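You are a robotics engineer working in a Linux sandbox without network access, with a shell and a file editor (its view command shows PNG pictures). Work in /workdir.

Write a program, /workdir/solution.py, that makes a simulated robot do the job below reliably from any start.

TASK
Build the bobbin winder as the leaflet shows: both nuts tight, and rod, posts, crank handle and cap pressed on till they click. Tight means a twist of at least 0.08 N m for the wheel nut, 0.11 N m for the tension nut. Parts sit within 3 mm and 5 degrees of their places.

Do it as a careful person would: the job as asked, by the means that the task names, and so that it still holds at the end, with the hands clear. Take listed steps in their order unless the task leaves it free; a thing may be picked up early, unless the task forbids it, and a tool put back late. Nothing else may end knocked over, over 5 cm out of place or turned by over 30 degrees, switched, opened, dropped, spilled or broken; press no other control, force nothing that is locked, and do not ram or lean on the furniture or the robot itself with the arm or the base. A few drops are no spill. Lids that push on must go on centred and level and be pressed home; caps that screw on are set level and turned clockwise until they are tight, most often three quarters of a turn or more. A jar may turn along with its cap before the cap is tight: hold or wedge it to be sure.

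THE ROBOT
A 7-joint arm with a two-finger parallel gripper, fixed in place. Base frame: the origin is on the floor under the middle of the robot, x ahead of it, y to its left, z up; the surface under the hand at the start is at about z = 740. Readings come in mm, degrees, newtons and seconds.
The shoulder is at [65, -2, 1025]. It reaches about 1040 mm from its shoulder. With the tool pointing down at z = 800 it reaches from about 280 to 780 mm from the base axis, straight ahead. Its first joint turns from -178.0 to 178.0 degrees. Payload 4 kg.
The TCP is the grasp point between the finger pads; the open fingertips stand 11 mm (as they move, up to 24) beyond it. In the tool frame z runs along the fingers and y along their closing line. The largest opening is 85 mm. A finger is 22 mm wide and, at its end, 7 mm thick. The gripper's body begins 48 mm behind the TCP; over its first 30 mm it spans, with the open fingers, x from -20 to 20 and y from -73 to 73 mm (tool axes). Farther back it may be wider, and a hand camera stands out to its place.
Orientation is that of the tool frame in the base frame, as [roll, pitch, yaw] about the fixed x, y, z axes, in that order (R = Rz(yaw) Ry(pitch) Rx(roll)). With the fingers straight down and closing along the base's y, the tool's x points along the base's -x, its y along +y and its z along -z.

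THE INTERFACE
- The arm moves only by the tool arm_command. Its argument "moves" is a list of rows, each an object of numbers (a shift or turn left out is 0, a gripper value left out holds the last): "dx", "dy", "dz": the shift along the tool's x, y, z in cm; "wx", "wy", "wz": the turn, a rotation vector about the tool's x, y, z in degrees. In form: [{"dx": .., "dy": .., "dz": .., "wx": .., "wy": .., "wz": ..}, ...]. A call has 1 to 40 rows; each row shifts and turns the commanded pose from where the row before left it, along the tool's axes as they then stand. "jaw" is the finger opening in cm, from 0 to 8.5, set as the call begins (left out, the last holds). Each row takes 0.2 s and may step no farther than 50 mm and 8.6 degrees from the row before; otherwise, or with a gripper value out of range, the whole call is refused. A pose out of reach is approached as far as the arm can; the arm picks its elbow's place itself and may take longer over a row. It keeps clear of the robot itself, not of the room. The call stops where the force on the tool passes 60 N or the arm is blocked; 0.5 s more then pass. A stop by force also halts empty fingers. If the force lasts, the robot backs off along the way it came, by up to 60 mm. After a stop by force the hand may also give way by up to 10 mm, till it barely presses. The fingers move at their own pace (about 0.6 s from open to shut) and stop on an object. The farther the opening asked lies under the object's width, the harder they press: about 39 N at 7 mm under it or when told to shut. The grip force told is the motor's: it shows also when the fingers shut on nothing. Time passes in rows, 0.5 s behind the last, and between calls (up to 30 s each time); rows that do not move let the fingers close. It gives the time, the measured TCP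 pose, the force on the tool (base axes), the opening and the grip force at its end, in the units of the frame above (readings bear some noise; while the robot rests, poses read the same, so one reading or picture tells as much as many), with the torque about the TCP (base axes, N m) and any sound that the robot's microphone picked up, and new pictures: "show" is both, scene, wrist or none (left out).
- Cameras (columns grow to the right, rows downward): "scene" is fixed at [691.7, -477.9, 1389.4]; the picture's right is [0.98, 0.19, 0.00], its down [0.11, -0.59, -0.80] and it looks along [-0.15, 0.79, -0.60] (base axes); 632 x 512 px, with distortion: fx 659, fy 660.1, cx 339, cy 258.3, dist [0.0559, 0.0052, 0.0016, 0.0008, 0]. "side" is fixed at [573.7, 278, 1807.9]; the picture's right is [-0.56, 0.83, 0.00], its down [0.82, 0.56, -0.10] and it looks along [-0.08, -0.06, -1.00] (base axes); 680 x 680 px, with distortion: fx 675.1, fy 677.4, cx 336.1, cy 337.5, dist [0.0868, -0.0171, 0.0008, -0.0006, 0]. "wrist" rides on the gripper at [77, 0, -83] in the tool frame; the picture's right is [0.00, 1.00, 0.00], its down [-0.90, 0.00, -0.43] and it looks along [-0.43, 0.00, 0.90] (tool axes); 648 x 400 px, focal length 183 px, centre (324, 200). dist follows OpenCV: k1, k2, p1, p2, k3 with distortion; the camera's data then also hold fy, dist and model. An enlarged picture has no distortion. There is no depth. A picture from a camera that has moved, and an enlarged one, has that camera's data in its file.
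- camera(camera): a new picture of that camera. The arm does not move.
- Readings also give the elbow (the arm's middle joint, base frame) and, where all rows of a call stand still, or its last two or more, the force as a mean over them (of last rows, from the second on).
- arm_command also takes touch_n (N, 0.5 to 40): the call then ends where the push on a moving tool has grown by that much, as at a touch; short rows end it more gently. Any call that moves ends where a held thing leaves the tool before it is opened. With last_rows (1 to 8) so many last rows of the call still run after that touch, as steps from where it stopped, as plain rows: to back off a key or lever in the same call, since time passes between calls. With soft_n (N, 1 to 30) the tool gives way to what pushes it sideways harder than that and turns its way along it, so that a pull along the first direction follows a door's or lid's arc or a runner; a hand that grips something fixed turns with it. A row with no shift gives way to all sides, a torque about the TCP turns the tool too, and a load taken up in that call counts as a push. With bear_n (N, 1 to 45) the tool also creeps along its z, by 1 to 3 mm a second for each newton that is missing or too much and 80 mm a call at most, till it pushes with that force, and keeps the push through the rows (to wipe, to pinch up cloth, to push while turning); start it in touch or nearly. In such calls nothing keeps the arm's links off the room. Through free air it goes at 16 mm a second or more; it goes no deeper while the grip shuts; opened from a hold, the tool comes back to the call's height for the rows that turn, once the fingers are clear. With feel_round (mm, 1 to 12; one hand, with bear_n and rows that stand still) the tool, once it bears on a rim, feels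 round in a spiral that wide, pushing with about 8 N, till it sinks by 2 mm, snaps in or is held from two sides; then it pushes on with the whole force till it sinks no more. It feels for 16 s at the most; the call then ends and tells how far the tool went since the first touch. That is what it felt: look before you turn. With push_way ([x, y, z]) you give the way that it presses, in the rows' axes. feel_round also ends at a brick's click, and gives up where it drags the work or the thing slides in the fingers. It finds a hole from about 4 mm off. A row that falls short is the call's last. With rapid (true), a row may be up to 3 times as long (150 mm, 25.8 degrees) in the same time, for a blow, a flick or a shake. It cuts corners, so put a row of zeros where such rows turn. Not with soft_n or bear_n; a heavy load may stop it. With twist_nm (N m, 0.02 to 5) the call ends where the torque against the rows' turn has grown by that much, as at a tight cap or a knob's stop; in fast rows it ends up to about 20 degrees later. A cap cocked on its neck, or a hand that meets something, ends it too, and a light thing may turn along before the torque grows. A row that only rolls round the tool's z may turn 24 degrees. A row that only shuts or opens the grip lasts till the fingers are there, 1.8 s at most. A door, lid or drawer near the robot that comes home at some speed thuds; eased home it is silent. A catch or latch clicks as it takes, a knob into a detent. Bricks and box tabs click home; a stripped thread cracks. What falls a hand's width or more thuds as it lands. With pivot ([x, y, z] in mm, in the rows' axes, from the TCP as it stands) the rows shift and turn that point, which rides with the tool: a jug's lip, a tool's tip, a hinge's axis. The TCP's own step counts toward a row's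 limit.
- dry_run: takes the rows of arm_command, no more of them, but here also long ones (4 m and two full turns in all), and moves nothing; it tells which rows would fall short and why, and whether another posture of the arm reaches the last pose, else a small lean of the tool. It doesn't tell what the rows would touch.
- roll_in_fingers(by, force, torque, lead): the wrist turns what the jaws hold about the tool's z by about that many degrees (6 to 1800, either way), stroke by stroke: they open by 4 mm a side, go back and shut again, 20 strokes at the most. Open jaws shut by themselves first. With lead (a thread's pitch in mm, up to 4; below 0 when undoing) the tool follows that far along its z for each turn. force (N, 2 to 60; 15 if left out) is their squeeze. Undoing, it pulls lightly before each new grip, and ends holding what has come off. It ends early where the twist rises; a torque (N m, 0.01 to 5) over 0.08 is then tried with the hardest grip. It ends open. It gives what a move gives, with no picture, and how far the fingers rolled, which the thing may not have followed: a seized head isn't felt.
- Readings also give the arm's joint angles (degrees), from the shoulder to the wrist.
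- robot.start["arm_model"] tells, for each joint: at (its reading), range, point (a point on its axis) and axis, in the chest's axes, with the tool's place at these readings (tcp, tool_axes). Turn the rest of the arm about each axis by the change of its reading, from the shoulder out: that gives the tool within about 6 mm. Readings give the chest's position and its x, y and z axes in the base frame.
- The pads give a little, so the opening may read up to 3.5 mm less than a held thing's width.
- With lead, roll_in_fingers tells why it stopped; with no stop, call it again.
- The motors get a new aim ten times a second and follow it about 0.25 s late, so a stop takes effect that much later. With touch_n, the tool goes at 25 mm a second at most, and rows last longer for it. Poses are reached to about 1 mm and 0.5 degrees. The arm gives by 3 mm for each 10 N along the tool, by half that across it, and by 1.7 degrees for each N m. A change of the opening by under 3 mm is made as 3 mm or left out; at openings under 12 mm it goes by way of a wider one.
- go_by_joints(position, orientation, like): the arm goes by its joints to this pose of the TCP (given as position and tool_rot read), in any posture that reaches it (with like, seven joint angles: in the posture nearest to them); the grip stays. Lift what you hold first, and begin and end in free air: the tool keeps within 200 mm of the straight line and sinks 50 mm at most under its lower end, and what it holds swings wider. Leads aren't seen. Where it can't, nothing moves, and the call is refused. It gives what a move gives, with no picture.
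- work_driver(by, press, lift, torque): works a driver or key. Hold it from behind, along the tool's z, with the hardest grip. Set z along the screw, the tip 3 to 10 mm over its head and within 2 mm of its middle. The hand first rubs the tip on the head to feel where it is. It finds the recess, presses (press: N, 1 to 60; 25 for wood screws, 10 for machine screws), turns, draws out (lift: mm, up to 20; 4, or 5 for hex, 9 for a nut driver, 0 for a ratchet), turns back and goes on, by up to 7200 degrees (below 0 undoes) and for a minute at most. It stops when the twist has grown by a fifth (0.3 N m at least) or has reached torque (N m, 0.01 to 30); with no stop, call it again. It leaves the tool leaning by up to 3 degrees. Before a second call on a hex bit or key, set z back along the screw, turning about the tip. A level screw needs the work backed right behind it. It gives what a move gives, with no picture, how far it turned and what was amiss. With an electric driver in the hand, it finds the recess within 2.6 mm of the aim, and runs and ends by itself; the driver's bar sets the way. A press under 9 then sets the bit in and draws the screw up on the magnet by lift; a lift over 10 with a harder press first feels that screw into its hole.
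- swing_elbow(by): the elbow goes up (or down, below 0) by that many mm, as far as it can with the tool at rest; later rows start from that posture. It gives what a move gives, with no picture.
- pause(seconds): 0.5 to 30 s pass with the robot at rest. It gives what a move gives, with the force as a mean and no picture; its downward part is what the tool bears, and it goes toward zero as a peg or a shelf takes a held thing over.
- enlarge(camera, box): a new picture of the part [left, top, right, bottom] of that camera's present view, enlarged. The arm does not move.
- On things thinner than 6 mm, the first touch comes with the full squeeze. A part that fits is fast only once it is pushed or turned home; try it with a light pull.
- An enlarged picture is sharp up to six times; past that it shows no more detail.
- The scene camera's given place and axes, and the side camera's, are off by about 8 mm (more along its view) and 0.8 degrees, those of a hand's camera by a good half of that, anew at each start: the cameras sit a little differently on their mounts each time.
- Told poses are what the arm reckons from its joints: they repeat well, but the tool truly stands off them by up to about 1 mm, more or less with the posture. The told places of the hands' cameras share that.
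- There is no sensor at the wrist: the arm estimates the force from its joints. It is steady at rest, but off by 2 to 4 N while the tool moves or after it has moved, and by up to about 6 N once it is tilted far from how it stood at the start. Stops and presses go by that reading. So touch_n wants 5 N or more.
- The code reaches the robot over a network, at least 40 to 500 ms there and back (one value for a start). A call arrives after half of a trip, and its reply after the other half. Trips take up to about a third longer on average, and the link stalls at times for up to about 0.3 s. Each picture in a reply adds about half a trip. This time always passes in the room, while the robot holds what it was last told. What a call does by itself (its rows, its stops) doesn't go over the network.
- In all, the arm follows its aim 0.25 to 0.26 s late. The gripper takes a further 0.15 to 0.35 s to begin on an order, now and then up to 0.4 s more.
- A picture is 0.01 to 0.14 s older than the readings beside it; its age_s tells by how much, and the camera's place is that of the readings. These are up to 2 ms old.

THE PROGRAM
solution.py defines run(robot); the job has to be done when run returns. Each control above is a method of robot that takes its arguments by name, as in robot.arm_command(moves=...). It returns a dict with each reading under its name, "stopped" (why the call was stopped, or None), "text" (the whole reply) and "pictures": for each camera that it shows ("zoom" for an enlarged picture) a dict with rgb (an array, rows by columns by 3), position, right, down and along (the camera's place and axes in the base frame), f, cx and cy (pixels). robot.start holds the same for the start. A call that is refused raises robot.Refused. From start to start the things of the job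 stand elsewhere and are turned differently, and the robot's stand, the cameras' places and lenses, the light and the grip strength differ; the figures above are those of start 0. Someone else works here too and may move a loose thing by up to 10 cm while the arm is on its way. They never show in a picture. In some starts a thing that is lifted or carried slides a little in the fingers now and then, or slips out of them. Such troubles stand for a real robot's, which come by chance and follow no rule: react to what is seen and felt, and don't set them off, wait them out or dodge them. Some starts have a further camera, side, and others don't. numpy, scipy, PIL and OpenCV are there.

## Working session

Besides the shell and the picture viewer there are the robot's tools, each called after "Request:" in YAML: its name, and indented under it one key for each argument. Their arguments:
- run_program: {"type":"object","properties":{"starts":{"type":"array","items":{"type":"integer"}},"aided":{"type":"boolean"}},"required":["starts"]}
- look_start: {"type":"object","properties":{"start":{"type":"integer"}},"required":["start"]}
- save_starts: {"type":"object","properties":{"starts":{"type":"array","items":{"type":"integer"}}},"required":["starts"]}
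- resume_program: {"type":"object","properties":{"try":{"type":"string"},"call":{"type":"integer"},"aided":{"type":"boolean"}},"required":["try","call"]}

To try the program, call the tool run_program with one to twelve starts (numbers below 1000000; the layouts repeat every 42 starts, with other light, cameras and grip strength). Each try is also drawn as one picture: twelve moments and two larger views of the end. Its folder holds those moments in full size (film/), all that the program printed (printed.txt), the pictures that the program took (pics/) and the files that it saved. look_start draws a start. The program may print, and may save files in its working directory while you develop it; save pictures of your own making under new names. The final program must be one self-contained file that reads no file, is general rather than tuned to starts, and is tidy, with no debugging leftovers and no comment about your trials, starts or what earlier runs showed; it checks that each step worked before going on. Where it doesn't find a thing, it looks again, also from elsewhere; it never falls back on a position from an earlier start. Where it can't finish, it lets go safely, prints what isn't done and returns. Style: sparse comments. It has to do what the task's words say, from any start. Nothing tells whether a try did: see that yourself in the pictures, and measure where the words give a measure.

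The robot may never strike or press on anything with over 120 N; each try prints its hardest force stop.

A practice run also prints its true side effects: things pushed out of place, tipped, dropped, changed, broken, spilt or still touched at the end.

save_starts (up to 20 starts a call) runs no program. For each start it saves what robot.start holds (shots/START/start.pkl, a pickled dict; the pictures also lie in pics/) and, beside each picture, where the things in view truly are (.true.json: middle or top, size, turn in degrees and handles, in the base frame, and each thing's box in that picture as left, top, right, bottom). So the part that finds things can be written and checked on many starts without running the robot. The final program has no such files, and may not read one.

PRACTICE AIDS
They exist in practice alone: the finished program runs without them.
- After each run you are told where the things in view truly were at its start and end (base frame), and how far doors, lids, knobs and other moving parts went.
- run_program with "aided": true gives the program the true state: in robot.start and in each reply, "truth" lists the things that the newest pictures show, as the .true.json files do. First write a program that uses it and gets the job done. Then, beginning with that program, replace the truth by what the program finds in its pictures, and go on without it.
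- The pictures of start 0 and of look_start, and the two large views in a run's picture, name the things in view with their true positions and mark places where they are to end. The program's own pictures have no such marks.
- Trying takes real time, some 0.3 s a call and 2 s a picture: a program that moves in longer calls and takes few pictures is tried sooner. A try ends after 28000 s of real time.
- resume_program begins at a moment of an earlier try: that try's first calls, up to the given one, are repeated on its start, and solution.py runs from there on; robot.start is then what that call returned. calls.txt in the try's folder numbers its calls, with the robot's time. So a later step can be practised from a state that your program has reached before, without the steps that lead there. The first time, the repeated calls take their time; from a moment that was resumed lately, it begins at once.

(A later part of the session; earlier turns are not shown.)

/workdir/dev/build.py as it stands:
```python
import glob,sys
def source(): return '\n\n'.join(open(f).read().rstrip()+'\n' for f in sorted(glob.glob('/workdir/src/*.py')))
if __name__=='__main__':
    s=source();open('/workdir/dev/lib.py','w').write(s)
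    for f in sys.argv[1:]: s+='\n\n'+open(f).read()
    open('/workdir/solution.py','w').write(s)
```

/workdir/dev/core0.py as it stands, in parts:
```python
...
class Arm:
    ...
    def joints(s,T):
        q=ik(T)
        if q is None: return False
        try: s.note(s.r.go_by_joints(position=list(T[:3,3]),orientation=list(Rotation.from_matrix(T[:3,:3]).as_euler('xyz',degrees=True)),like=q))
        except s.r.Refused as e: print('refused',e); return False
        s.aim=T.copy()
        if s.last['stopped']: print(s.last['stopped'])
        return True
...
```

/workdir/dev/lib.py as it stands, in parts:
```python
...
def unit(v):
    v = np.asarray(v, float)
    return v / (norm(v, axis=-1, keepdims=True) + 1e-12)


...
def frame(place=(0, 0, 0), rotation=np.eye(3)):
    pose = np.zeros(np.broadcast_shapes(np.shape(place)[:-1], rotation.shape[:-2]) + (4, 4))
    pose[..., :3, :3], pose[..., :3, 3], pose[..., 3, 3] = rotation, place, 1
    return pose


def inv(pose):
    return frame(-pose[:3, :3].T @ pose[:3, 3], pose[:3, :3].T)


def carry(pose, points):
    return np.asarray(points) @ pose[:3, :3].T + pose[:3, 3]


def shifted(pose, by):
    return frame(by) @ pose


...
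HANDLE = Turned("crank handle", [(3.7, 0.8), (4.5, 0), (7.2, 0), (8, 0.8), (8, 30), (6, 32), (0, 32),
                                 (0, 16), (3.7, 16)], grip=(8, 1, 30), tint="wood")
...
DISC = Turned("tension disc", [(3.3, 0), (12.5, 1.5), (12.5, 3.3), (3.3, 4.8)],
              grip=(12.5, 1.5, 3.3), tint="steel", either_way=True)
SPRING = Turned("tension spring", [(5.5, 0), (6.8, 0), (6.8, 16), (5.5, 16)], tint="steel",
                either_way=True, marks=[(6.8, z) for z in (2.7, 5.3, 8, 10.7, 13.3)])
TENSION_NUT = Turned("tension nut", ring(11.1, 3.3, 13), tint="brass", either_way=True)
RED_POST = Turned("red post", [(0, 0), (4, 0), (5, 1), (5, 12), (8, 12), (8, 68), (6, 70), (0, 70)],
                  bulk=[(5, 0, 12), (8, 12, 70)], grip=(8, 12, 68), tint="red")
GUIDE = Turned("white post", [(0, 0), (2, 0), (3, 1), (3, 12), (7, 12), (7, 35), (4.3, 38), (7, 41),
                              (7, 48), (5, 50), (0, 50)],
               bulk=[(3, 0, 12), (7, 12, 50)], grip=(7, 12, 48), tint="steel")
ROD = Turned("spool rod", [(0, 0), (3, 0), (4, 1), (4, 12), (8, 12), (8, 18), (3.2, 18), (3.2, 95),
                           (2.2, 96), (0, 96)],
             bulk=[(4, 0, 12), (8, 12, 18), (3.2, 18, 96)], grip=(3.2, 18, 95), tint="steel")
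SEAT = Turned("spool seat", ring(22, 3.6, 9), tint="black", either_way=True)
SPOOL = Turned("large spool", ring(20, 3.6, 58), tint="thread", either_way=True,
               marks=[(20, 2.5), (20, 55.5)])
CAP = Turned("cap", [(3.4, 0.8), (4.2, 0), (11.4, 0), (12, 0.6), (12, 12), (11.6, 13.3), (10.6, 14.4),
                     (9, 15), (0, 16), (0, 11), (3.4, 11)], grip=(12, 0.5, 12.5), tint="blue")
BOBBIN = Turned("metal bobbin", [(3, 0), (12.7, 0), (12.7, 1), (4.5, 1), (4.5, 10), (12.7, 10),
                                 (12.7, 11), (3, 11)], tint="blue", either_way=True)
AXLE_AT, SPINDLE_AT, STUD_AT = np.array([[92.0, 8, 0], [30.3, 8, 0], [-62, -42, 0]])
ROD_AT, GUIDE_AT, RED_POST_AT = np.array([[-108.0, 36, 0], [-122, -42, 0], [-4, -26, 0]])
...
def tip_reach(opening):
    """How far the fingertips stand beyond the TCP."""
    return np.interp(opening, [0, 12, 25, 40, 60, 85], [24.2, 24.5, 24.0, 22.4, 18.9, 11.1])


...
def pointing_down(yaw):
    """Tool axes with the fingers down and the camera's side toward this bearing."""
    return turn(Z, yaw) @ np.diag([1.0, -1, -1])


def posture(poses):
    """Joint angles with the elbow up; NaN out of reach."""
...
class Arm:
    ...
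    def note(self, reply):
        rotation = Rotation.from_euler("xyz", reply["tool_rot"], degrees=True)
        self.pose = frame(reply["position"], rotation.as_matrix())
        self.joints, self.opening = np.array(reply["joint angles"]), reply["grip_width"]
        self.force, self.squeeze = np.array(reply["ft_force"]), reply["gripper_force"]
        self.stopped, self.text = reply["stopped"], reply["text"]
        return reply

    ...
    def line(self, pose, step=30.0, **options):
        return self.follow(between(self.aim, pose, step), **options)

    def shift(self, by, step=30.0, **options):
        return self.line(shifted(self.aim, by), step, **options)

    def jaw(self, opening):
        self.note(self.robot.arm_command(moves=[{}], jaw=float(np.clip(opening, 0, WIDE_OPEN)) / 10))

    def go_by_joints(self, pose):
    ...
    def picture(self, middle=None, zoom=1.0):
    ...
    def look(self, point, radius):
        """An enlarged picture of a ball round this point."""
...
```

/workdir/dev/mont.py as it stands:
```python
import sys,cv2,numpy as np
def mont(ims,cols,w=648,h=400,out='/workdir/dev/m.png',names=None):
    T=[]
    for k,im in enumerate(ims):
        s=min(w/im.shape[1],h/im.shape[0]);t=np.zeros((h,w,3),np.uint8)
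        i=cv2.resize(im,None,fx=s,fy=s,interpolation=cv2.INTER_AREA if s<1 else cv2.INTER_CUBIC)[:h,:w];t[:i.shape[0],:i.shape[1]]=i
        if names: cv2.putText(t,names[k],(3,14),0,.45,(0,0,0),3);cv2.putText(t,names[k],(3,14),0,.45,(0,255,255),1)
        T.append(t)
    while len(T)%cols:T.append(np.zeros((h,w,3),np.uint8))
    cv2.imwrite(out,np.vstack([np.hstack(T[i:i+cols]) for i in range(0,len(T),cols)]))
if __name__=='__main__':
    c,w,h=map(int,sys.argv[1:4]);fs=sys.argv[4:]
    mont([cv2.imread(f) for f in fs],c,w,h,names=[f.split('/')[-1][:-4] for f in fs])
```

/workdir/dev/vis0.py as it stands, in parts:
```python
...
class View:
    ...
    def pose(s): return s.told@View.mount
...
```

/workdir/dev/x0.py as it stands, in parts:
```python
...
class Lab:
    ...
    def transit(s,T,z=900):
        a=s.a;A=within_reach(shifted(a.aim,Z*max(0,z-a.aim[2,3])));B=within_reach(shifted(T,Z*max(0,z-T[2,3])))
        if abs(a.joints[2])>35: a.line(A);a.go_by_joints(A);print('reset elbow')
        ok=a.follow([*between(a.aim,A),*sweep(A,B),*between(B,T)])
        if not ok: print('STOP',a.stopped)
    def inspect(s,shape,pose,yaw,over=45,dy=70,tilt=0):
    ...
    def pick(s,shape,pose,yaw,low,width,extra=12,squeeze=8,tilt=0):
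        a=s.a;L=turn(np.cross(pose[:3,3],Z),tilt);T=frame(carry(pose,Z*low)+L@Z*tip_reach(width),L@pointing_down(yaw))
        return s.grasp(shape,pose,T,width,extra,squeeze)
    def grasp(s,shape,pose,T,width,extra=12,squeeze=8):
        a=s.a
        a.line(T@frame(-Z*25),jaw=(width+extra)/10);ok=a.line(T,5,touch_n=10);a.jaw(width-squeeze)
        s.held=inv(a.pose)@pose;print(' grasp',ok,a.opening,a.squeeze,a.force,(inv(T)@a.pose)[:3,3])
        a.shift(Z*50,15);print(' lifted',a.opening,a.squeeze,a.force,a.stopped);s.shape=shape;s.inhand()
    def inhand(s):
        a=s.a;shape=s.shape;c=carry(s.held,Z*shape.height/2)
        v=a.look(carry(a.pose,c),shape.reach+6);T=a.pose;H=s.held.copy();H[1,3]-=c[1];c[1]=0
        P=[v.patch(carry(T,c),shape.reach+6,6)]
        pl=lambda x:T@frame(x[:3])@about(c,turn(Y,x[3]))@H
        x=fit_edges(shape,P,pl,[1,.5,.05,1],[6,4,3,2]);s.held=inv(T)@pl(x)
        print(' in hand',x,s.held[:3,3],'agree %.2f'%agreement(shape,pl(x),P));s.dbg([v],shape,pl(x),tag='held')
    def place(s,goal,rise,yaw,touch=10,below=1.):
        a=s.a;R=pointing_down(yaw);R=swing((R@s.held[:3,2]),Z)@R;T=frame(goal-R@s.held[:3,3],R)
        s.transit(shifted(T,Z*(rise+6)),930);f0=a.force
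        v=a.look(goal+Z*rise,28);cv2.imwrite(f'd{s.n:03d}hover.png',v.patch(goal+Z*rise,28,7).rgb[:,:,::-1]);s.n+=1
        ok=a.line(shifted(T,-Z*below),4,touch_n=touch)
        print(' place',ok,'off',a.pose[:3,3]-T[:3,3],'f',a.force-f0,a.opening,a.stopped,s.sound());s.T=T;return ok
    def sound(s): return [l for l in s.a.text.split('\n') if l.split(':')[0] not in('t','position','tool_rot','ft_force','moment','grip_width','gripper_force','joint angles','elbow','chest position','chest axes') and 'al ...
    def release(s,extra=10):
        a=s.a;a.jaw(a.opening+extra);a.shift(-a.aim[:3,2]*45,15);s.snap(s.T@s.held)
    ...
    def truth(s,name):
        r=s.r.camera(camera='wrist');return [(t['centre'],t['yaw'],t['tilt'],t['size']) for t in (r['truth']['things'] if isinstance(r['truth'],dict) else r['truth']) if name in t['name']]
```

```bash
cd /workdir && cat >> dev/x0.py <<'EOF'
    def sync(s): s.a.go_by_joints(s.a.aim)
    def press(s,n=10,d=1.5):
        a=s.a;f0=a.force
        for k in range(n):
            a.shift(-Z*d);print('   press',a.pose[:3,3]-s.T[:3,3],a.force-f0,a.opening,s.sound())
            if s.sound(): break
        a.shift(Z*(a.pose[2,3]-a.aim[2,3]));print('   eased',a.pose[:3,3]-s.T[:3,3],a.force-f0);s.inhand()
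EOF
sed -i 's/a.jaw(width-squeeze)/a.jaw(0)/; s/a.opening,a.stopped,s.sound());s.T/a.opening,[x[:30] for x in s.sound()]);s.T/' dev/x0.py
cat > dev/x1.py <<'EOF'
def run(robot):
    s=Lab(robot);a=s.a
    a.shift(Z*90);a.go_by_joints(frame(a.aim[:3,3],pointing_down(30)))
    for k,xy in enumerate(((264,386),(300,340))):
        a.jaw(60)
        p=s.inspect(DISC,frame((*xy,764.2)),45,dy=-60)
        s.pick(DISC,p,45,-2,25)
        s.place(carry(s.base,STUD_AT+(7.5+4.8*k)*Z),39-4.8*k,45,touch=6,below=1-3*k);s.release()
    a.jaw(60)
    p=s.inspect(RED_POST,frame((482.5,483.1,744.4)),-20,dy=-50)
    s.pick(RED_POST,p,-20,45,16)
    s.place(carry(s.base,RED_POST_AT-12*Z),12,0,touch=6);s.press();s.release()
    a.jaw(60)
    p=s.inspect(ROD,frame((413,575,744.4)),140,dy=-50,over=28)
    s.pick(ROD,p,140,60,6.4)
    s.place(carry(s.base,ROD_AT-12*Z),12,45,touch=6);s.press();s.release()
EOF
python3 dev/build.py dev/x0.py dev/x1.py
```

```text
(no output)
```

Request:
resume_program:
  try: "013_start0"
  call: 92
  aided: true

```text
start 0: the program ran to its end; ended at 412 s after 85 calls; force stops 0; side effects: none; picture: runs/015_start0/film.png
truly, at the start (base frame, mm): winder base middle [506.0, 265.0, 775.0], turned -44.0 degrees; brass collar middle [433.0, 618.0, 745.0], turned -44.0 degrees; brass collar middle [261.0, 555.0, 745.0], turned -46.0 degrees; drive wheel middle [676.0, 40.0, 753.0], turned 147.0 degrees; tyred spindle middle [672.0, 332.0, 764.0], turned -86.0 degrees; tension disc middle [250.0, 371.0, 766.0], turned -45.0 degrees; tension disc middle [291.0, 330.0, 766.0], turned -45.0 degrees; tension spring middle [480.0, 605.0, 748.0], turned 87.0 degrees; spool seat middle [815.0, 108.0, 744.0], turned 121.0 degrees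; large spool middle [465.0, 104.0, 769.0], turned 38.0 degrees; metal bobbin middle [552.0, 455.0, 745.0], turned -151.0 degrees; metal bobbin middle [401.0, 223.0, 745.0], turned 117.0 degrees; metal bobbin middle [501.0, 513.0, 745.0], turned -55.0 degrees; wheel nut middle [221.0, 514.0, 746.0], turned 57.0 degrees; crank handle middle [843.0, 28.0, 748.0], turned 40.0 degrees; tension nut middle [167.0, 379.0, 746.0], turned -67.0 degrees
truly, at the end (base frame, mm): winder base middle [506.0, 265.0, 775.0], turned -44.0 degrees; brass collar middle [532.0, 249.0, 767.0], turned -68.0 degrees; drive wheel middle [577.0, 206.0, 785.0], turned -34.0 degrees; tyred spindle middle [533.0, 249.0, 796.0], turned -85.0 degrees; tension disc middle [432.0, 278.0, 772.0], turned -52.0 degrees; tension disc middle [432.0, 279.0, 777.0], turned -53.0 degrees; tension spring middle [480.0, 605.0, 748.0], turned 87.0 degrees; spool seat middle [815.0, 108.0, 744.0], turned 121.0 degrees; large spool middle [465.0, 104.0, 769.0], turned 38.0 degrees; metal bobbin middle [552.0, 455.0, 745.0], turned -151.0 degrees; metal bobbin middle [401.0, 223.0, 745.0], turned 117.0 degrees; metal bobbin middle [515.0, 524.0, 745.0], turned -55.0 degrees; wheel nut middle [577.0, 206.0, 806.0], turned -41.0 degrees; crank handle middle [843.0, 28.0, 748.0], turned 40.0 degrees; tension nut middle [167.0, 379.0, 746.0], turned -67.0 degrees; spool rod middle [454.0, 366.0, 798.0], turned -159.0 degrees
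tension disc at [263.7  386.5  764.39] agree 0.63
 grasp True 24.8 39.2 [0.8 0.1 1.1] [-0.14  0.14 -0.11]
 lifted 24.8 38.5 [-0.3  1.6 -1.1] None
 in hand [ 0.04 -0.04 -0.01 -0.56] [ 0.16 -0.05 22.11] agree 0.64
 place True off [0.15 0.2  0.32] f [-1.5 -0.8  1.7] 24.8 []
tension disc at [299.19 340.   764.46] agree 0.60
 grasp True 24.8 38.6 [1.2 0.7 0.1] [ 0.57 -0.28 -0.24]
 lifted 24.8 38.8 [ 0.7  0.4 -1. ] None
 in hand [ 0.36 -0.03 -0.   -0.39] [-0.23 -0.03 22.24] agree 0.60
 place True off [0.36 0.55 2.48] f [ 1.1 -0.7  0.4] 24.8 []
red post at [482.36 482.41 744.4 ] agree 0.53
 grasp True 16.0 38.2 [1.4 0.3 1.4] [ 0.24 -0.61 -0.95]
 lifted 16.0 38.5 [ 0.7  1.1 -0.2] None
 in hand [-0.11 -0.04  0.    0.03] [-0.46 -0.1  70.3 ] agree 0.49
 place False off [-0.04  0.41  1.12] f [-0.2 -0.3 -1.3] 16.0 ['stopped in row 5: the force on']
   press [0.16 0.51 1.02] [-0.7 -0.4  3.2] 16.0 []
   press [0.16 0.51 1.02] [-1.1 -0.7  5. ] 16.0 []
   press [0.26 0.51 0.92] [-1.7 -1.1  7. ] 16.0 []
   press [0.26 0.61 0.92] [-2.6 -1.8 10.8] 16.0 []
   press [0.26 0.61 0.82] [-3.4 -1.9 12.6] 16.0 []
   press [-0.24 -0.09 -0.18] [-5.  -3.  15.4] 16.0 ['heard: snap']
   eased [-0.24 -0.09 -0.18] [-0.1  0.3 -0.4]
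 in hand [-0.06 -0.03 -0.   -0.2 ] [-0.64 -0.09 70.3 ] agree 0.43
spool rod at [411.54 574.83 745.  ] agree 0.69
 grasp True 6.4 36.9 [-0.1  1.7  0.3] [-0.25  0.56  0.36]
 lifted 6.4 37.4 [ 0.6  1.  -1.6] None
 in hand [-0.06 -0.15  0.   -0.1 ] [-0.33 -0.06 84.  ] agree 0.59
 place False off [0.27 0.4  1.62] f [ 1.1 -0.5  0.1] 6.4 ['stopped in row 5: the force on']
   press [0.37 0.4  1.62] [-0.2  0.   1.6] 6.4 []
   press [0.47 0.6  1.52] [-0.6 -0.6  4.8] 6.4 []
   press [0.57 0.7  1.52] [-1.3 -1.1  6.6] 6.4 []
   press [0.67 0.9  1.42] [-0.9 -1.3  9.2] 6.4 []
   press [0.87 1.   1.42] [-1.1 -1.9 11.1] 6.4 []
   press [1.37 1.5  1.02] [-1.4 -0.8 13.7] 6.4 []
   press [2.07 2.2  1.02] [-1.3 -0.8 14.5] 6.4 []
   press [ 0.97  0.8  -1.48] [-4.2 -3.6 15.5] 6.4 ['heard: snap']
   eased [ 0.87  0.7  -1.48] [ 0.8  0.9 -1. ]
 in hand [-1.05  0.04 -0.   -1.07] [-2.28  0.12 83.98] agree 0.35
```

```bash
cd /workdir && python3 - <<'EOF'
p='dev/x0.py';s=open(p).read()
s=s.replace("""a=s.a;f0=a.force
        for k in range(n):
            a.shift(-Z*d);""","""a=s.a;f0=a.force;p0=a.pose[:3,3]
        for k in range(n):
            a.shift(-Z*d+(p0-a.pose[:3,3]+.15*(a.force-f0))*[1,1,0]);""")
open(p,'w').write(s)
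EOF
cat > dev/x1.py <<'EOF'
def run(robot):
    s=Lab(robot);a=s.a
    a.shift(Z*60);s.sync();a.jaw(50)
    p=s.inspect(SPRING,frame((480,605,740.4)),115,dy=60,tilt=15)
    s.pick(SPRING,p,55,6,13.6,tilt=12)
    s.place(carry(s.base,STUD_AT+17*Z),30,40,touch=6,below=-1);s.release();a.jaw(50)
    p=s.inspect(TENSION_NUT,frame((167,379,740.4)),45,dy=60)
    s.pick(TENSION_NUT,p,45,2,22)
    s.place(carry(s.base,STUD_AT+33*Z),13.5,40,touch=6)
    cv2.imwrite('n0.png',a.look(carry(s.base,STUD_AT+36*Z),25).rgb[:,:,::-1])
    for k in range(6):
        r=a.note(robot.roll_in_fingers(by=1080,lead=1,torque=0.2));a.aim=a.pose
        print(r['t'],a.pose[:3,3]-s.T[:3,3],a.joints[6],a.force,a.opening,s.sound()[1:],s.truth('tension nut'))
        cv2.imwrite(f'n{k+1}.png',a.look(carry(s.base,STUD_AT+36*Z),25).rgb[:,:,::-1])
        if a.stopped: break
    for tq in (.2,.25,.3):
        r=a.note(robot.roll_in_fingers(by=120,lead=1,torque=tq));a.aim=a.pose
        print(tq,r['t'],a.joints[6],s.sound()[1:],s.truth('tension'))
    a.shift(Z*60)
EOF
python3 dev/build.py dev/x0.py dev/x1.py; tail -1 runs/015_start0/calls.txt
```

```text
177 411.4 s enlarge
```

Request:
resume_program:
  try: "015_start0"
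  call: 177
  aided: true

```text
start 0: the program ran to its end; ended at 672 s after 49 calls; force stops 0; side effects: none; picture: runs/016_start0/film.png
truly, at the start (base frame, mm): winder base middle [506.0, 265.0, 775.0], turned -44.0 degrees; brass collar middle [433.0, 618.0, 745.0], turned -44.0 degrees; brass collar middle [261.0, 555.0, 745.0], turned -46.0 degrees; drive wheel middle [676.0, 40.0, 753.0], turned 147.0 degrees; tyred spindle middle [672.0, 332.0, 764.0], turned -86.0 degrees; tension disc middle [250.0, 371.0, 766.0], turned -45.0 degrees; tension disc middle [291.0, 330.0, 766.0], turned -45.0 degrees; tension spring middle [480.0, 605.0, 748.0], turned 87.0 degrees; spool seat middle [815.0, 108.0, 744.0], turned 121.0 degrees; large spool middle [465.0, 104.0, 769.0], turned 38.0 degrees; metal bobbin middle [552.0, 455.0, 745.0], turned -151.0 degrees; metal bobbin middle [401.0, 223.0, 745.0], turned 117.0 degrees; metal bobbin middle [501.0, 513.0, 745.0], turned -55.0 degrees; wheel nut middle [221.0, 514.0, 746.0], turned 57.0 degrees; crank handle middle [843.0, 28.0, 748.0], turned 40.0 degrees; tension nut middle [167.0, 379.0, 746.0], turned -67.0 degrees
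truly, at the end (base frame, mm): winder base middle [506.0, 265.0, 775.0], turned -44.0 degrees; brass collar middle [532.0, 249.0, 767.0], turned -68.0 degrees; drive wheel middle [577.0, 206.0, 785.0], turned -34.0 degrees; tyred spindle middle [533.0, 249.0, 796.0], turned -85.0 degrees; tension disc middle [432.0, 278.0, 772.0], turned -52.0 degrees; tension disc middle [432.0, 279.0, 777.0], turned -53.0 degrees; tension spring middle [431.0, 278.0, 788.0], turned 65.0 degrees; spool seat middle [815.0, 108.0, 744.0], turned 121.0 degrees; large spool middle [465.0, 104.0, 769.0], turned 38.0 degrees; metal bobbin middle [552.0, 455.0, 745.0], turned -151.0 degrees; metal bobbin middle [401.0, 223.0, 745.0], turned 117.0 degrees; metal bobbin middle [515.0, 524.0, 745.0], turned -55.0 degrees; wheel nut middle [577.0, 206.0, 806.0], turned -41.0 degrees; crank handle middle [843.0, 28.0, 748.0], turned 40.0 degrees; tension nut middle [432.0, 278.0, 802.0], turned -91.0 degrees; spool rod middle [454.0, 366.0, 798.0], turned -159.0 degrees
tension spring at [479.44 605.08 740.19] agree 0.40
 grasp True 13.2 38.6 [0.1 1.1 1.4] [-0.36  0.02  0.02]
 lifted 13.2 38.5 [ 0.5  0.5 -0.8] None
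 in hand [-0.05 -0.06  0.   -1.17] [-1.1  -0.14 30.25] agree 0.44
 place True off [-0.58 -0.43  0.31] f [ 0.5 -0.9  1.7] 12.8 []
tension nut at [166.33 379.06 740.37] agree 0.59
 grasp True 20.4 39.1 [0.5 0.7 0.7] [-0.42  0.1   0.09]
 lifted 20.4 38.4 [ 0.1  1.1 -3.5] None
 in hand [ 0.13 -0.02  0.01  0.42] [ 0.55  0.01 26.03] agree 0.59
 place False off [-0.09 -0.12  6.98] f [0.7 0.3 2.3] 20.4 ['stopped in row 6: the force on']
518.7 [0.81 0.18 4.98] -170.1 [ 1.5  0.7 -1.3] 31.6 ['fingers rolled: 930.0', 'strokes: 6'] [([432.0, 278.0, 806.0], 77.0, 0, [22.0, 22.0, 13.0])]
590.0 [0.11 0.58 2.68] -172.0 [ 0.   0.6 -0.5] 31.6 ['fingers rolled: 900.0', 'strokes: 6'] [([432.0, 278.0, 803.0], -103.0, 0, [22.0, 22.0, 13.0])]
636.2 [0.21 0.28 1.18] -114.6 [0.2 0.8 0.6] 31.6 ['fingers rolled: 335.0', 'strokes: 5', 'stopped: the twist at the wrist rose to the torque asked for'] [([432.0, 278.0, 802.0], -78.0, 0, [22.0, 22.0, 13.0])]
0.2 647.5 -116.3 ['fingers rolled: 2.0', 'strokes: 2', 'stopped: the twist at the wrist rose to the torque asked for'] [([432.0, 278.0, 772.0], -52.0, 0, [25.0, 25.0, 5.0]), ([432.0, 279.0, 777.0], -53.0, 0, [25.0, 25.0, 5.0]), ([432.0, 278.0, 788.0], 65.0, 0, [14.0, 14.0, 16.0]), ([432.0, 278.0, 802.0], -80.0, 0, [22.0, 22.0, 13.0])]
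0.25 659.0 -122.5 ['fingers rolled: 1.0', 'strokes: 2', 'stopped: the twist at the wrist rose to the torque asked for'] [([432.0, 278.0, 772.0], -52.0, 0, [25.0, 25.0, 5.0]), ([432.0, 279.0, 777.0], -53.0, 0, [25.0, 25.0, 5.0]), ([431.0, 278.0, 788.0], 65.0, 0, [14.0, 14.0, 16.0]), ([432.0, 278.0, 802.0], -89.0, 0, [22.0, 22.0, 13.0])]
0.3 670.6 -125.3 ['fingers rolled: 2.0', 'strokes: 2', 'stopped: the twist at the wrist rose to the torque asked for'] [([432.0, 278.0, 772.0], -52.0, 0, [25.0, 25.0, 5.0]), ([432.0, 279.0, 777.0], -53.0, 0, [25.0, 25.0, 5.0]), ([431.0, 278.0, 788.0], 65.0, 0, [14.0, 14.0, 16.0]), ([432.0, 278.0, 802.0], -91.0, 0, [22.0, 22.0, 13.0])]
```

```bash
cd /workdir && cat > dev/x1.py <<'EOF'
def run(robot):
    s=Lab(robot);a=s.a
    for tq in (.3,.35,.4,.5,.7,1.):
        r=a.note(robot.roll_in_fingers(by=90,lead=1,torque=tq));a.aim=a.pose
        print(tq,r['t'],a.joints[6],s.sound()[1:],s.truth('tension nut'))
    a.shift(Z*90);a.go_by_joints(frame(a.aim[:3,3],pointing_down(30)));a.jaw(70)
    p=s.inspect(SEAT,frame((815,108,740.4)),8,dy=60,tilt=18)
    s.pick(SEAT,p,8,4.5,44,tilt=14)
    s.place(carry(s.base,ROD_AT+6*Z),78,42,touch=6,below=-10);s.release();a.shift(Z*40);a.jaw(70)
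    p=s.inspect(SPOOL,frame((465,104,740.4)),10,dy=60)
    s.pick(SPOOL,p,10,30,40)
    s.place(carry(s.base,ROD_AT+15*Z),69,42,touch=6);s.release();a.jaw(70)
    p=s.inspect(CAP,frame((211.3,433.4,756.4)),30,dy=60)
    cv2.imwrite('n0.png',a.picture().rgb[:,:,::-1])
    s.pick(CAP,p,30,2,24)
    s.place(carry(s.base,ROD_AT+73*Z),11,42,touch=6);s.press(14);s.release();a.jaw(70)
    p=s.inspect(BOBBIN,frame((401,223,740.4)),-45,dy=60)
    s.pick(BOBBIN,p,45,-.3,25.4) if 0 else None
    print(s.truth(''))
EOF
python3 dev/build.py dev/x0.py dev/x1.py; tail -2 runs/016_start0/calls.txt
```

```text
225 670.6 s camera
226 671.7 s arm_command
```

Request:
resume_program:
  try: "016_start0"
  call: 225
  aided: true

```text
start 0: the program ran to its end; ended at 859 s after 87 calls; force stops 0; side effects: none; picture: runs/017_start0/film.png
truly, at the start (base frame, mm): winder base middle [506.0, 265.0, 775.0], turned -44.0 degrees; brass collar middle [433.0, 618.0, 745.0], turned -44.0 degrees; brass collar middle [261.0, 555.0, 745.0], turned -46.0 degrees; drive wheel middle [676.0, 40.0, 753.0], turned 147.0 degrees; tyred spindle middle [672.0, 332.0, 764.0], turned -86.0 degrees; tension disc middle [250.0, 371.0, 766.0], turned -45.0 degrees; tension disc middle [291.0, 330.0, 766.0], turned -45.0 degrees; tension spring middle [480.0, 605.0, 748.0], turned 87.0 degrees; spool seat middle [815.0, 108.0, 744.0], turned 121.0 degrees; large spool middle [465.0, 104.0, 769.0], turned 38.0 degrees; metal bobbin middle [552.0, 455.0, 745.0], turned -151.0 degrees; metal bobbin middle [401.0, 223.0, 745.0], turned 117.0 degrees; metal bobbin middle [501.0, 513.0, 745.0], turned -55.0 degrees; wheel nut middle [221.0, 514.0, 746.0], turned 57.0 degrees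; crank handle middle [843.0, 28.0, 748.0], turned 40.0 degrees; tension nut middle [167.0, 379.0, 746.0], turned -67.0 degrees
truly, at the end (base frame, mm): winder base middle [506.0, 265.0, 775.0], turned -44.0 degrees; brass collar middle [532.0, 249.0, 767.0], turned -68.0 degrees; drive wheel middle [577.0, 206.0, 785.0], turned -34.0 degrees; tyred spindle middle [533.0, 249.0, 796.0], turned -85.0 degrees; tension disc middle [432.0, 278.0, 772.0], turned -52.0 degrees; tension disc middle [432.0, 279.0, 777.0], turned -53.0 degrees; tension spring middle [431.0, 278.0, 788.0], turned 65.0 degrees; spool seat middle [454.0, 366.0, 773.0], turned 151.0 degrees; large spool middle [454.0, 366.0, 806.0], turned 70.0 degrees; metal bobbin middle [552.0, 455.0, 745.0], turned -151.0 degrees; metal bobbin middle [401.0, 223.0, 745.0], turned 117.0 degrees; metal bobbin middle [515.0, 524.0, 745.0], turned -55.0 degrees; wheel nut middle [577.0, 206.0, 806.0], turned -41.0 degrees; crank handle middle [843.0, 28.0, 748.0], turned 40.0 degrees; tension nut middle [432.0, 278.0, 802.0], turned -96.0 degrees; thread guide middle [585.0, 370.0, 747.0], turned -104.0 degrees
07  0.16 -0.67]
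 lifted 43.6 38.9 [-0.4  1.1 -0.8] None
 in hand [-0.13 -0.08 -0.03 -0.96] [-1.32 -0.08 26.69] agree 0.55
 place True off [0.43 0.35 8.82] f [0.3 0.3 1.6] 43.6 []
large spool at [464.55 104.52 740.23] agree 0.49
 grasp True 40.0 38.6 [0.2 1.3 0.2] [0.34 0.08 0.63]
 lifted 40.0 38.3 [ 0.4  1.  -1.4] None
 in hand [-0.08 -0.09 -0.02  0.04] [-0.39 -0.09 51.74] agree 0.41
 place True off [0.76 0.55 0.18] f [0.4 0.1 4.1] 40.0 []
cap at [211.29 428.14 755.86] agree 0.74
 grasp True 23.6 39.0 [1.2 1.  1.4] [ 1.08 -0.25  0.9 ]
 lifted 23.6 39.3 [ 1.5  1.3 -1.1] None
 in hand [-0.24 -0.02  0.01  0.17] [-1.25 -0.02 25.15] agree 0.71
 place False off [1.01 0.27 9.88] f [-0.4  0.2  0.9] 23.6 ['stopped in row 4: the force on']
   press [1.01 0.17 9.78] [-0.2 -0.6  1.7] 23.6 []
   press [0.81 0.07 9.58] [-1.1 -1.4  5. ] 23.6 []
   press [0.01 0.17 5.78] [ 0.8 -0.4  0.8] 23.6 []
   press [ 0.61 -0.13  4.68] [-0.8 -1.   0.5] 23.6 []
   press [ 0.71 -0.03  3.28] [-1.9 -1.6  2.1] 23.6 []
   press [0.51 0.07 1.78] [-2.1 -1.   3.3] 23.6 []
   press [0.61 0.27 1.78] [-3.7 -3.4  5.9] 23.6 []
   press [0.61 0.17 1.68] [-3.5 -2.5  8.2] 23.6 []
   press [0.61 0.17 1.68] [-3.7 -2.7  9.6] 23.6 []
   press [0.61 0.07 1.68] [-4.8 -2.3 12.9] 23.6 []
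   press [0.71 0.07 1.68] [-5.2 -2.4 14.5] 23.6 []
   press [0.61 0.07 1.58] [-4.4 -2.8 17.2] 23.6 []
   press [0.61 0.07 1.48] [-4.6 -2.8 18.7] 23.6 []
   press [0.61 0.17 1.28] [-3.3 -2.9 19.5] 23.6 []
   eased [ 0.41 -0.53  1.58] [0.9 1.4 0.6]
 in hand [-0.39 -0.05  0.   -0.1 ] [-1.65 -0.05 25.15] agree 0.51
metal bobbin at [400.29 223.19 740.1 ] agree 0.67
[([506.0, 265.0, 775.0], -44.0, 0, [300.0, 140.0, 70.0]), ([532.0, 249.0, 767.0], -68.0, 0, [21.0, 21.0, 10.0]), ([577.0, 206.0, 785.0], -34.0, 0, [100.0, 100.0, 26.0]), ([533.0, 249.0, 796.0], -85.0, 0, [23.0, 23.0, 48.0]), ([432.0, 278.0, 772.0], -52.0, 0, [25.0, 25.0, 5.0]), ([432.0, 279.0, 777.0], -53.0, 0, [25.0, 25.0, 5.0]), ([431.0, 278.0, 788.0], 65.0, 0, [14.0, 14.0, 16.0]), ([454.0, 366.0, 773.0], 151.0, 0, [44.0, 44.0, 9.0]), ([454.0, 366.0, 806.0], 70.0, 0, [40.0, 40.0, 58.0]), ([552.0, 455.0, 745.0], -151.0, 0, [25.0, 25.0, 11.0]), ([401.0, 223.0, 745.0], 117.0, 0, [25.0, 25.0, 11.0]), ([515.0, 524.0, 745.0], -55.0, 0, [25.0, 25.0, 11.0]), ([577.0, 206.0, 806.0], -41.0, 0, [26.0, 26.0, 13.0]), ([843.0, 28.0, 748.0], 40.0, 90, [16.0, 16.0, 32.0]), ([432.0, 278.0, 802.0], -96.0, 0, [22.0, 22.0, 13.0]), ([454.0, 366.0, 798.0], -159.0, 0, [16.0, 16.0, 96.0])]
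```

```bash
cd /workdir && head -8 runs/017_start0/printed.txt | cut -c1-200; python3 dev/mont.py 6 300 300 runs/017_start0/d0{01,03,05,07,08,09,10,11,12,13}*.png runs/016_start0/d00[01]*.png; tail -1 runs/017_start0/calls.txt
```

```text
0.3 683.0 -128.0 ['fingers rolled: 2.0', 'strokes: 2', 'stopped: the twist at the wrist rose to the torque asked for'] [([432.0, 278.0, 802.0], -93.0, 0, [22.0, 22.0, 13.0])]
0.35 694.3 -130.1 ['fingers rolled: 0.0', 'strokes: 2', 'stopped: the twist at the wrist rose to the torque asked for'] [([432.0, 278.0, 802.0], -93.0, 0, [22.0, 22.0, 13.0])]
0.4 714.7 -130.7 ['fingers rolled: 57.0', 'strokes: 3', 'stopped: the twist at the wrist rose to the torque asked for'] [([432.0, 278.0, 802.0], -94.0, 0, [22.0, 22.0, 13.0])]
0.5 729.1 -153.9 ['fingers rolled: 90.0', 'strokes: 2'] [([432.0, 278.0, 802.0], -95.0, 0, [22.0, 22.0, 13.0])]
0.7 750.3 -129.6 ['fingers rolled: 90.0', 'strokes: 2'] [([432.0, 278.0, 802.0], -95.0, 0, [22.0, 22.0, 13.0])]
1.0 764.1 -153.8 ['fingers rolled: 90.0', 'strokes: 2'] [([432.0, 278.0, 802.0], -96.0, 0, [22.0, 22.0, 13.0])]
spool seat at [815.01 108.69 740.11] agree 0.63
 grasp True 43.6 39.1 [ 0.1  1.7 -0.6] [-0.07  0.16 -0.67]
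312 858.6 s camera
```

View /workdir/dev/m.png

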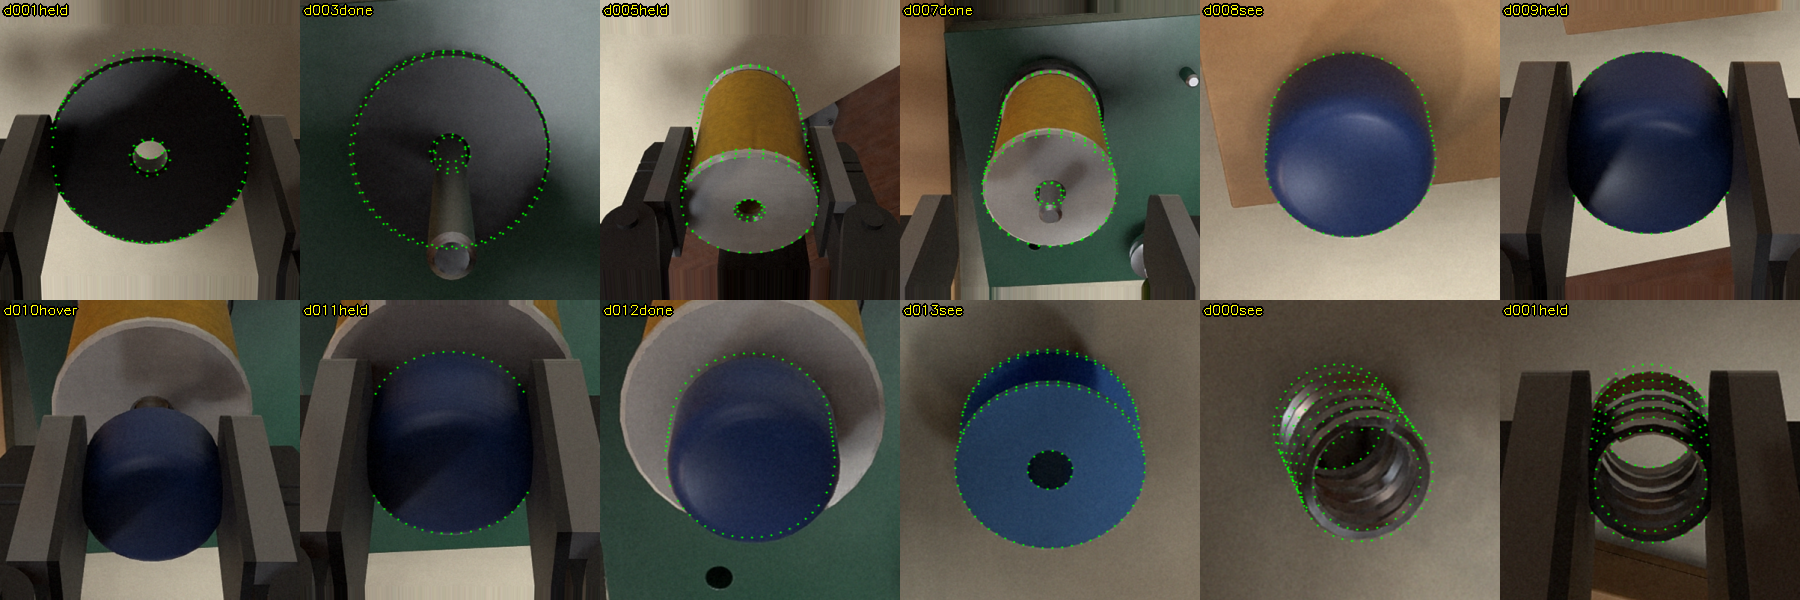

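```bash
cd /workdir && cat >> dev/x0.py <<'EOF'
    def side(s,shape,p,theta,at,width,flip=1):
        ax=p[:3,2];z=-Z*np.cos(np.radians(theta))-ax*np.sin(np.radians(theta));y=flip*unit(np.cross(Z,ax));R=np.column_stack([np.cross(y,z),y,z])
        c=carry(p,Z*at);d=(c[2]-741.6-11*abs(R[2,0]))/abs(z[2])
        print('depth',d,'q',posture(frame(c-z*(tip_reach(width)-d),R)))
        return frame(c-z*(tip_reach(width)-d),R)
    def put(s,goal):
        a=s.a;T=goal@inv(s.held);s.transit(shifted(T,Z*15));ok=a.line(shifted(T,-Z*1),3,touch_n=6);s.T=T;print(' put',ok,a.pose[:3,3]-T[:3,3]);s.release()
def lying(b,t,r): 
    ax=unit(np.array([*t,0.])-[*b,0.]);return frame((*b,740.3+r),np.column_stack([-Z,np.cross(ax,-Z),ax]))
EOF
cat > dev/x1.py <<'EOF'
def run(robot):
    s=Lab(robot);a=s.a
    a.shift(Z*110);a.go_by_joints(frame(a.aim[:3,3],pointing_down(0)));a.jaw(0)
    s.T=frame(carry(s.base,ROD_AT+Z*(89+24.2)),pointing_down(42));s.transit(shifted(s.T,Z*15),920);a.line(shifted(s.T,-Z*3),3,touch_n=6)
    s.shape=CAP;s.held=inv(s.T)@frame(carry(s.base,ROD_AT+Z*73));s.press(14,2.5);a.shift(Z*50);s.sync();a.jaw(60)
    p=s.inspect(BOBBIN,frame((401,223,740.4)),45,dy=-60)
    s.pick(BOBBIN,p,45,3,25.4)
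    s.place(carry(s.base,SPINDLE_AT+46*Z),12,-44,touch=6);s.release();a.jaw(60)
    p=s.inspect(GUIDE,lying((578,347),(590,395),7),-104,dy=50)
    s.grasp(GUIDE,p,s.side(GUIDE,p,0,28,14),14)
    g=lying((560,40),(560,0),7);s.put(g);a.jaw(60)
    p=s.inspect(GUIDE,g,90,dy=-60);T=s.side(GUIDE,p,45,29,14);a.line(T@frame(-Z*40))
    s.grasp(GUIDE,p,T,14)
    s.place(carry(s.base,GUIDE_AT-12*Z),12,150,touch=6);s.press(14,2.5);s.release();a.shift(Z*60);s.sync();a.jaw(60)
    p=s.inspect(HANDLE,lying((830,18),(855,40),8),40,dy=-60,tilt=20)
    print(s.truth(''))
EOF
python3 dev/build.py dev/x0.py dev/x1.py
```

```text
(no output)
```

Request:
resume_program:
  try: "017_start0"
  call: 312
  aided: true

```text
start 0: the program ran to its end; ended at 973 s after 90 calls; force stops 0; side effects: none; picture: runs/018_start0/film.png
truly, at the start (base frame, mm): winder base middle [506.0, 265.0, 775.0], turned -44.0 degrees; brass collar middle [433.0, 618.0, 745.0], turned -44.0 degrees; brass collar middle [261.0, 555.0, 745.0], turned -46.0 degrees; drive wheel middle [676.0, 40.0, 753.0], turned 147.0 degrees; tyred spindle middle [672.0, 332.0, 764.0], turned -86.0 degrees; tension disc middle [250.0, 371.0, 766.0], turned -45.0 degrees; tension disc middle [291.0, 330.0, 766.0], turned -45.0 degrees; tension spring middle [480.0, 605.0, 748.0], turned 87.0 degrees; spool seat middle [815.0, 108.0, 744.0], turned 121.0 degrees; large spool middle [465.0, 104.0, 769.0], turned 38.0 degrees; metal bobbin middle [552.0, 455.0, 745.0], turned -151.0 degrees; metal bobbin middle [401.0, 223.0, 745.0], turned 117.0 degrees; metal bobbin middle [501.0, 513.0, 745.0], turned -55.0 degrees; wheel nut middle [221.0, 514.0, 746.0], turned 57.0 degrees; crank handle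 middle [843.0, 28.0, 748.0], turned 40.0 degrees; tension nut middle [167.0, 379.0, 746.0], turned -67.0 degrees
truly, at the end (base frame, mm): winder base middle [506.0, 265.0, 775.0], turned -44.0 degrees; drive wheel middle [577.0, 206.0, 785.0], turned -34.0 degrees; tyred spindle middle [533.0, 250.0, 796.0], turned -58.0 degrees; tension disc middle [432.0, 278.0, 772.0], turned -52.0 degrees; tension disc middle [432.0, 279.0, 777.0], turned -53.0 degrees; tension spring middle [431.0, 278.0, 788.0], turned 65.0 degrees; spool seat middle [454.0, 366.0, 773.0], turned 151.0 degrees; large spool middle [454.0, 366.0, 806.0], turned 70.0 degrees; metal bobbin middle [552.0, 455.0, 745.0], turned -151.0 degrees; metal bobbin middle [533.0, 250.0, 813.0], turned 25.0 degrees; metal bobbin middle [515.0, 524.0, 745.0], turned -55.0 degrees; wheel nut middle [577.0, 206.0, 806.0], turned -41.0 degrees; crank handle middle [843.0, 28.0, 748.0], turned 40.0 degrees; tension nut middle [432.0, 278.0, 802.0], turned -96.0 degrees; spool rod middle [454.0, 366.0, 798.0], turned -159.0 degrees; thread guide middle [416.0, 316.0, 769.0], turned 51.0 degrees
46.51] agree 0.43
depth 4.91285799916966 q [  35.52   61.33    0.     57.45   -0.     61.23 -139.44]
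 grasp True 14.0 38.5 [ 0.4  0.5 -0.2] [0.28 0.16 0.22]
 lifted 14.0 38.9 [ 2.1  0.3 -1.6] None
 in hand [ 0.11 -0.07  0.    1.01] [27.89 -0.06 18.75] agree 0.40
 put True [ 0.29  0.39 -0.64]
white post at [561.75  41.13 747.23] agree 0.36
depth -3.038650713189031 q [-24.17  59.76  -0.    83.35 -44.25  67.12 143.67]
 grasp True 13.6 38.8 [-2.3  1.8 -0.4] [-0.12  0.48  0.52]
 lifted 13.6 39.1 [-0.5  2.6 -1.7] None
 in hand [-0.14 -0.01  0.01 -2.44] [19.8   0.06 48.16] agree 0.23
reset elbow
 place False off [-0.33  0.19 11.49] f [ 0.7 -0.3 -0.8] 13.6 ['stopped in row 4: the force on']
   press [-0.43  0.19 11.39] [-0.5 -0.4  4.1] 13.6 []
   press [-0.53  0.19 11.39] [-1.5 -1.2 10.5] 13.6 []
   press [-0.13  0.09 11.19] [-2.6 -1.2 14.6] 13.6 []
   press [ 0.87 -0.41 10.69] [-1.7 -1.3 20.4] 13.6 []
   press [ 0.77 -0.71 10.39] [ 0.  -1.9 23.9] 13.6 []
   press [ 0.37 -0.81  8.49] [ 2.  -2.2 24.7] 13.6 []
   press [-0.23 -0.11  5.29] [ 1.  -1.9 24.4] 13.6 []
   press [-0.23 -0.21  2.99] [ 0.  -1.7 25. ] 13.6 []
   press [ 0.17 -0.31  0.59] [ 0.7 -1.6 24.3] 13.6 []
   press [ 0.17 -0.51 -1.81] [ 0.6 -2.  24.6] 13.6 []
   press [-0.03 -0.31 -4.51] [ 1.9 -2.  24.8] 13.6 []
   press [-0.03 -0.51 -7.31] [ 2.3 -2.5 24.3] 13.6 []
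   press [  0.97  -0.61 -10.01] [ 3.1 -3.8 24.4] 13.6 []
   press [  0.67  -0.71 -11.51] [ 3.4 -4.3 27. ] 13.6 []
   eased [ -3.43   1.49 -10.31] [ 2.3 -0.4  3.4]
 in hand [ 0.05  0.16  0.   -0.03] [19.84  0.23 48.17] agree -0.02
crank handle at [831.11  18.11 748.24] agree 0.45
[([506.0, 265.0, 775.0], -44.0, 0, [300.0, 140.0, 70.0]), ([577.0, 206.0, 785.0], -34.0, 0, [100.0, 100.0, 26.0]), ([533.0, 250.0, 796.0], -58.0, 0, [23.0, 23.0, 48.0]), ([432.0, 278.0, 772.0], -52.0, 0, [25.0, 25.0, 5.0]), ([432.0, 279.0, 777.0], -53.0, 0, [25.0, 25.0, 5.0]), ([431.0, 278.0, 788.0], 65.0, 0, [14.0, 14.0, 16.0]), ([454.0, 366.0, 773.0], 151.0, 0, [44.0, 44.0, 9.0]), ([454.0, 366.0, 806.0], 70.0, 0, [40.0, 40.0, 58.0]), ([552.0, 455.0, 745.0], -151.0, 0, [25.0, 25.0, 11.0]), ([533.0, 250.0, 813.0], 25.0, 0, [25.0, 25.0, 11.0]), ([515.0, 524.0, 745.0], -55.0, 0, [25.0, 25.0, 11.0]), ([577.0, 206.0, 806.0], -41.0, 0, [26.0, 26.0, 13.0]), ([843.0, 28.0, 748.0], 40.0, 90, [16.0, 16.0, 32.0]), ([432.0, 278.0, 802.0], -96.0, 0, [22.0, 22.0, 13.0]), ([454.0, 366.0, 798.0], -159.0, 0, [16.0, 16.0, 96.0]), ([416.0, 316.0, 769.0], 51.0, 90, [14.0, 14.0, 48.0])]
```

```bash
cd /workdir && head -18 runs/018_start0/printed.txt | cut -c1-200; python3 dev/mont.py 6 300 300 runs/018_start0/d0{02,03,04,05,06,07,08,09,10,11,12,13}*.png; grep -n enlarge runs/018_start0/calls.txt | tail -9
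```

```text
   press [0.24 0.77 1.32] [-0.4 -0.6  3.8] 0.0 []
   press [0.24 0.57 1.22] [ 0.1 -0.1  6.6] 0.0 []
   press [0.34 0.67 1.22] [ 0.  -0.2  9.7] 0.0 []
   press [0.54 0.87 1.12] [-1.3 -1.2 14.4] 0.0 []
   press [0.54 0.87 1.02] [-2.  -1.2 17.6] 0.0 []
   press [0.24 0.67 0.12] [-1.2 -0.8 20.9] 0.0 ['heard: snap']
   eased [-0.76 -1.93  0.22] [1.3 0.2 0.2]
 in hand [ 1.71 -0.47 -0.    0.08] [ 1.72 -0.47 40.2 ] agree 0.57
metal bobbin at [400.38 223.08 740.38] agree 0.70
 grasp True 23.6 38.6 [1.  0.8 0. ] [-0.12 -0.    0.34]
 lifted 23.6 39.2 [ 1.1  0.3 -1.8] None
 in hand [-0.02 -0.05  0.   -0.18] [-0.01 -0.06 26.62] agree 0.64
 place True off [-0.13  0.37 -0.2 ] f [0.3 0.7 1.3] 23.6 []
white post at [577.99 347.36 746.51] agree 0.43
depth 4.91285799916966 q [  35.52   61.33    0.     57.45   -0.     61.23 -139.44]
 grasp True 14.0 38.5 [ 0.4  0.5 -0.2] [0.28 0.16 0.22]
 lifted 14.0 38.9 [ 2.1  0.3 -1.6] None
 in hand [ 0.11 -0.07  0.    1.01] [27.89 -0.06 18.75] agree 0.40
359:359 921.0 s enlarge
362:362 925.9 s enlarge
364:364 928.1 s enlarge
370:370 935.6 s enlarge
374:374 945.1 s enlarge
391:391 958.3 s enlarge
394:394 961.2 s enlarge
399:399 971.0 s enlarge
401:401 973.2 s enlarge
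```

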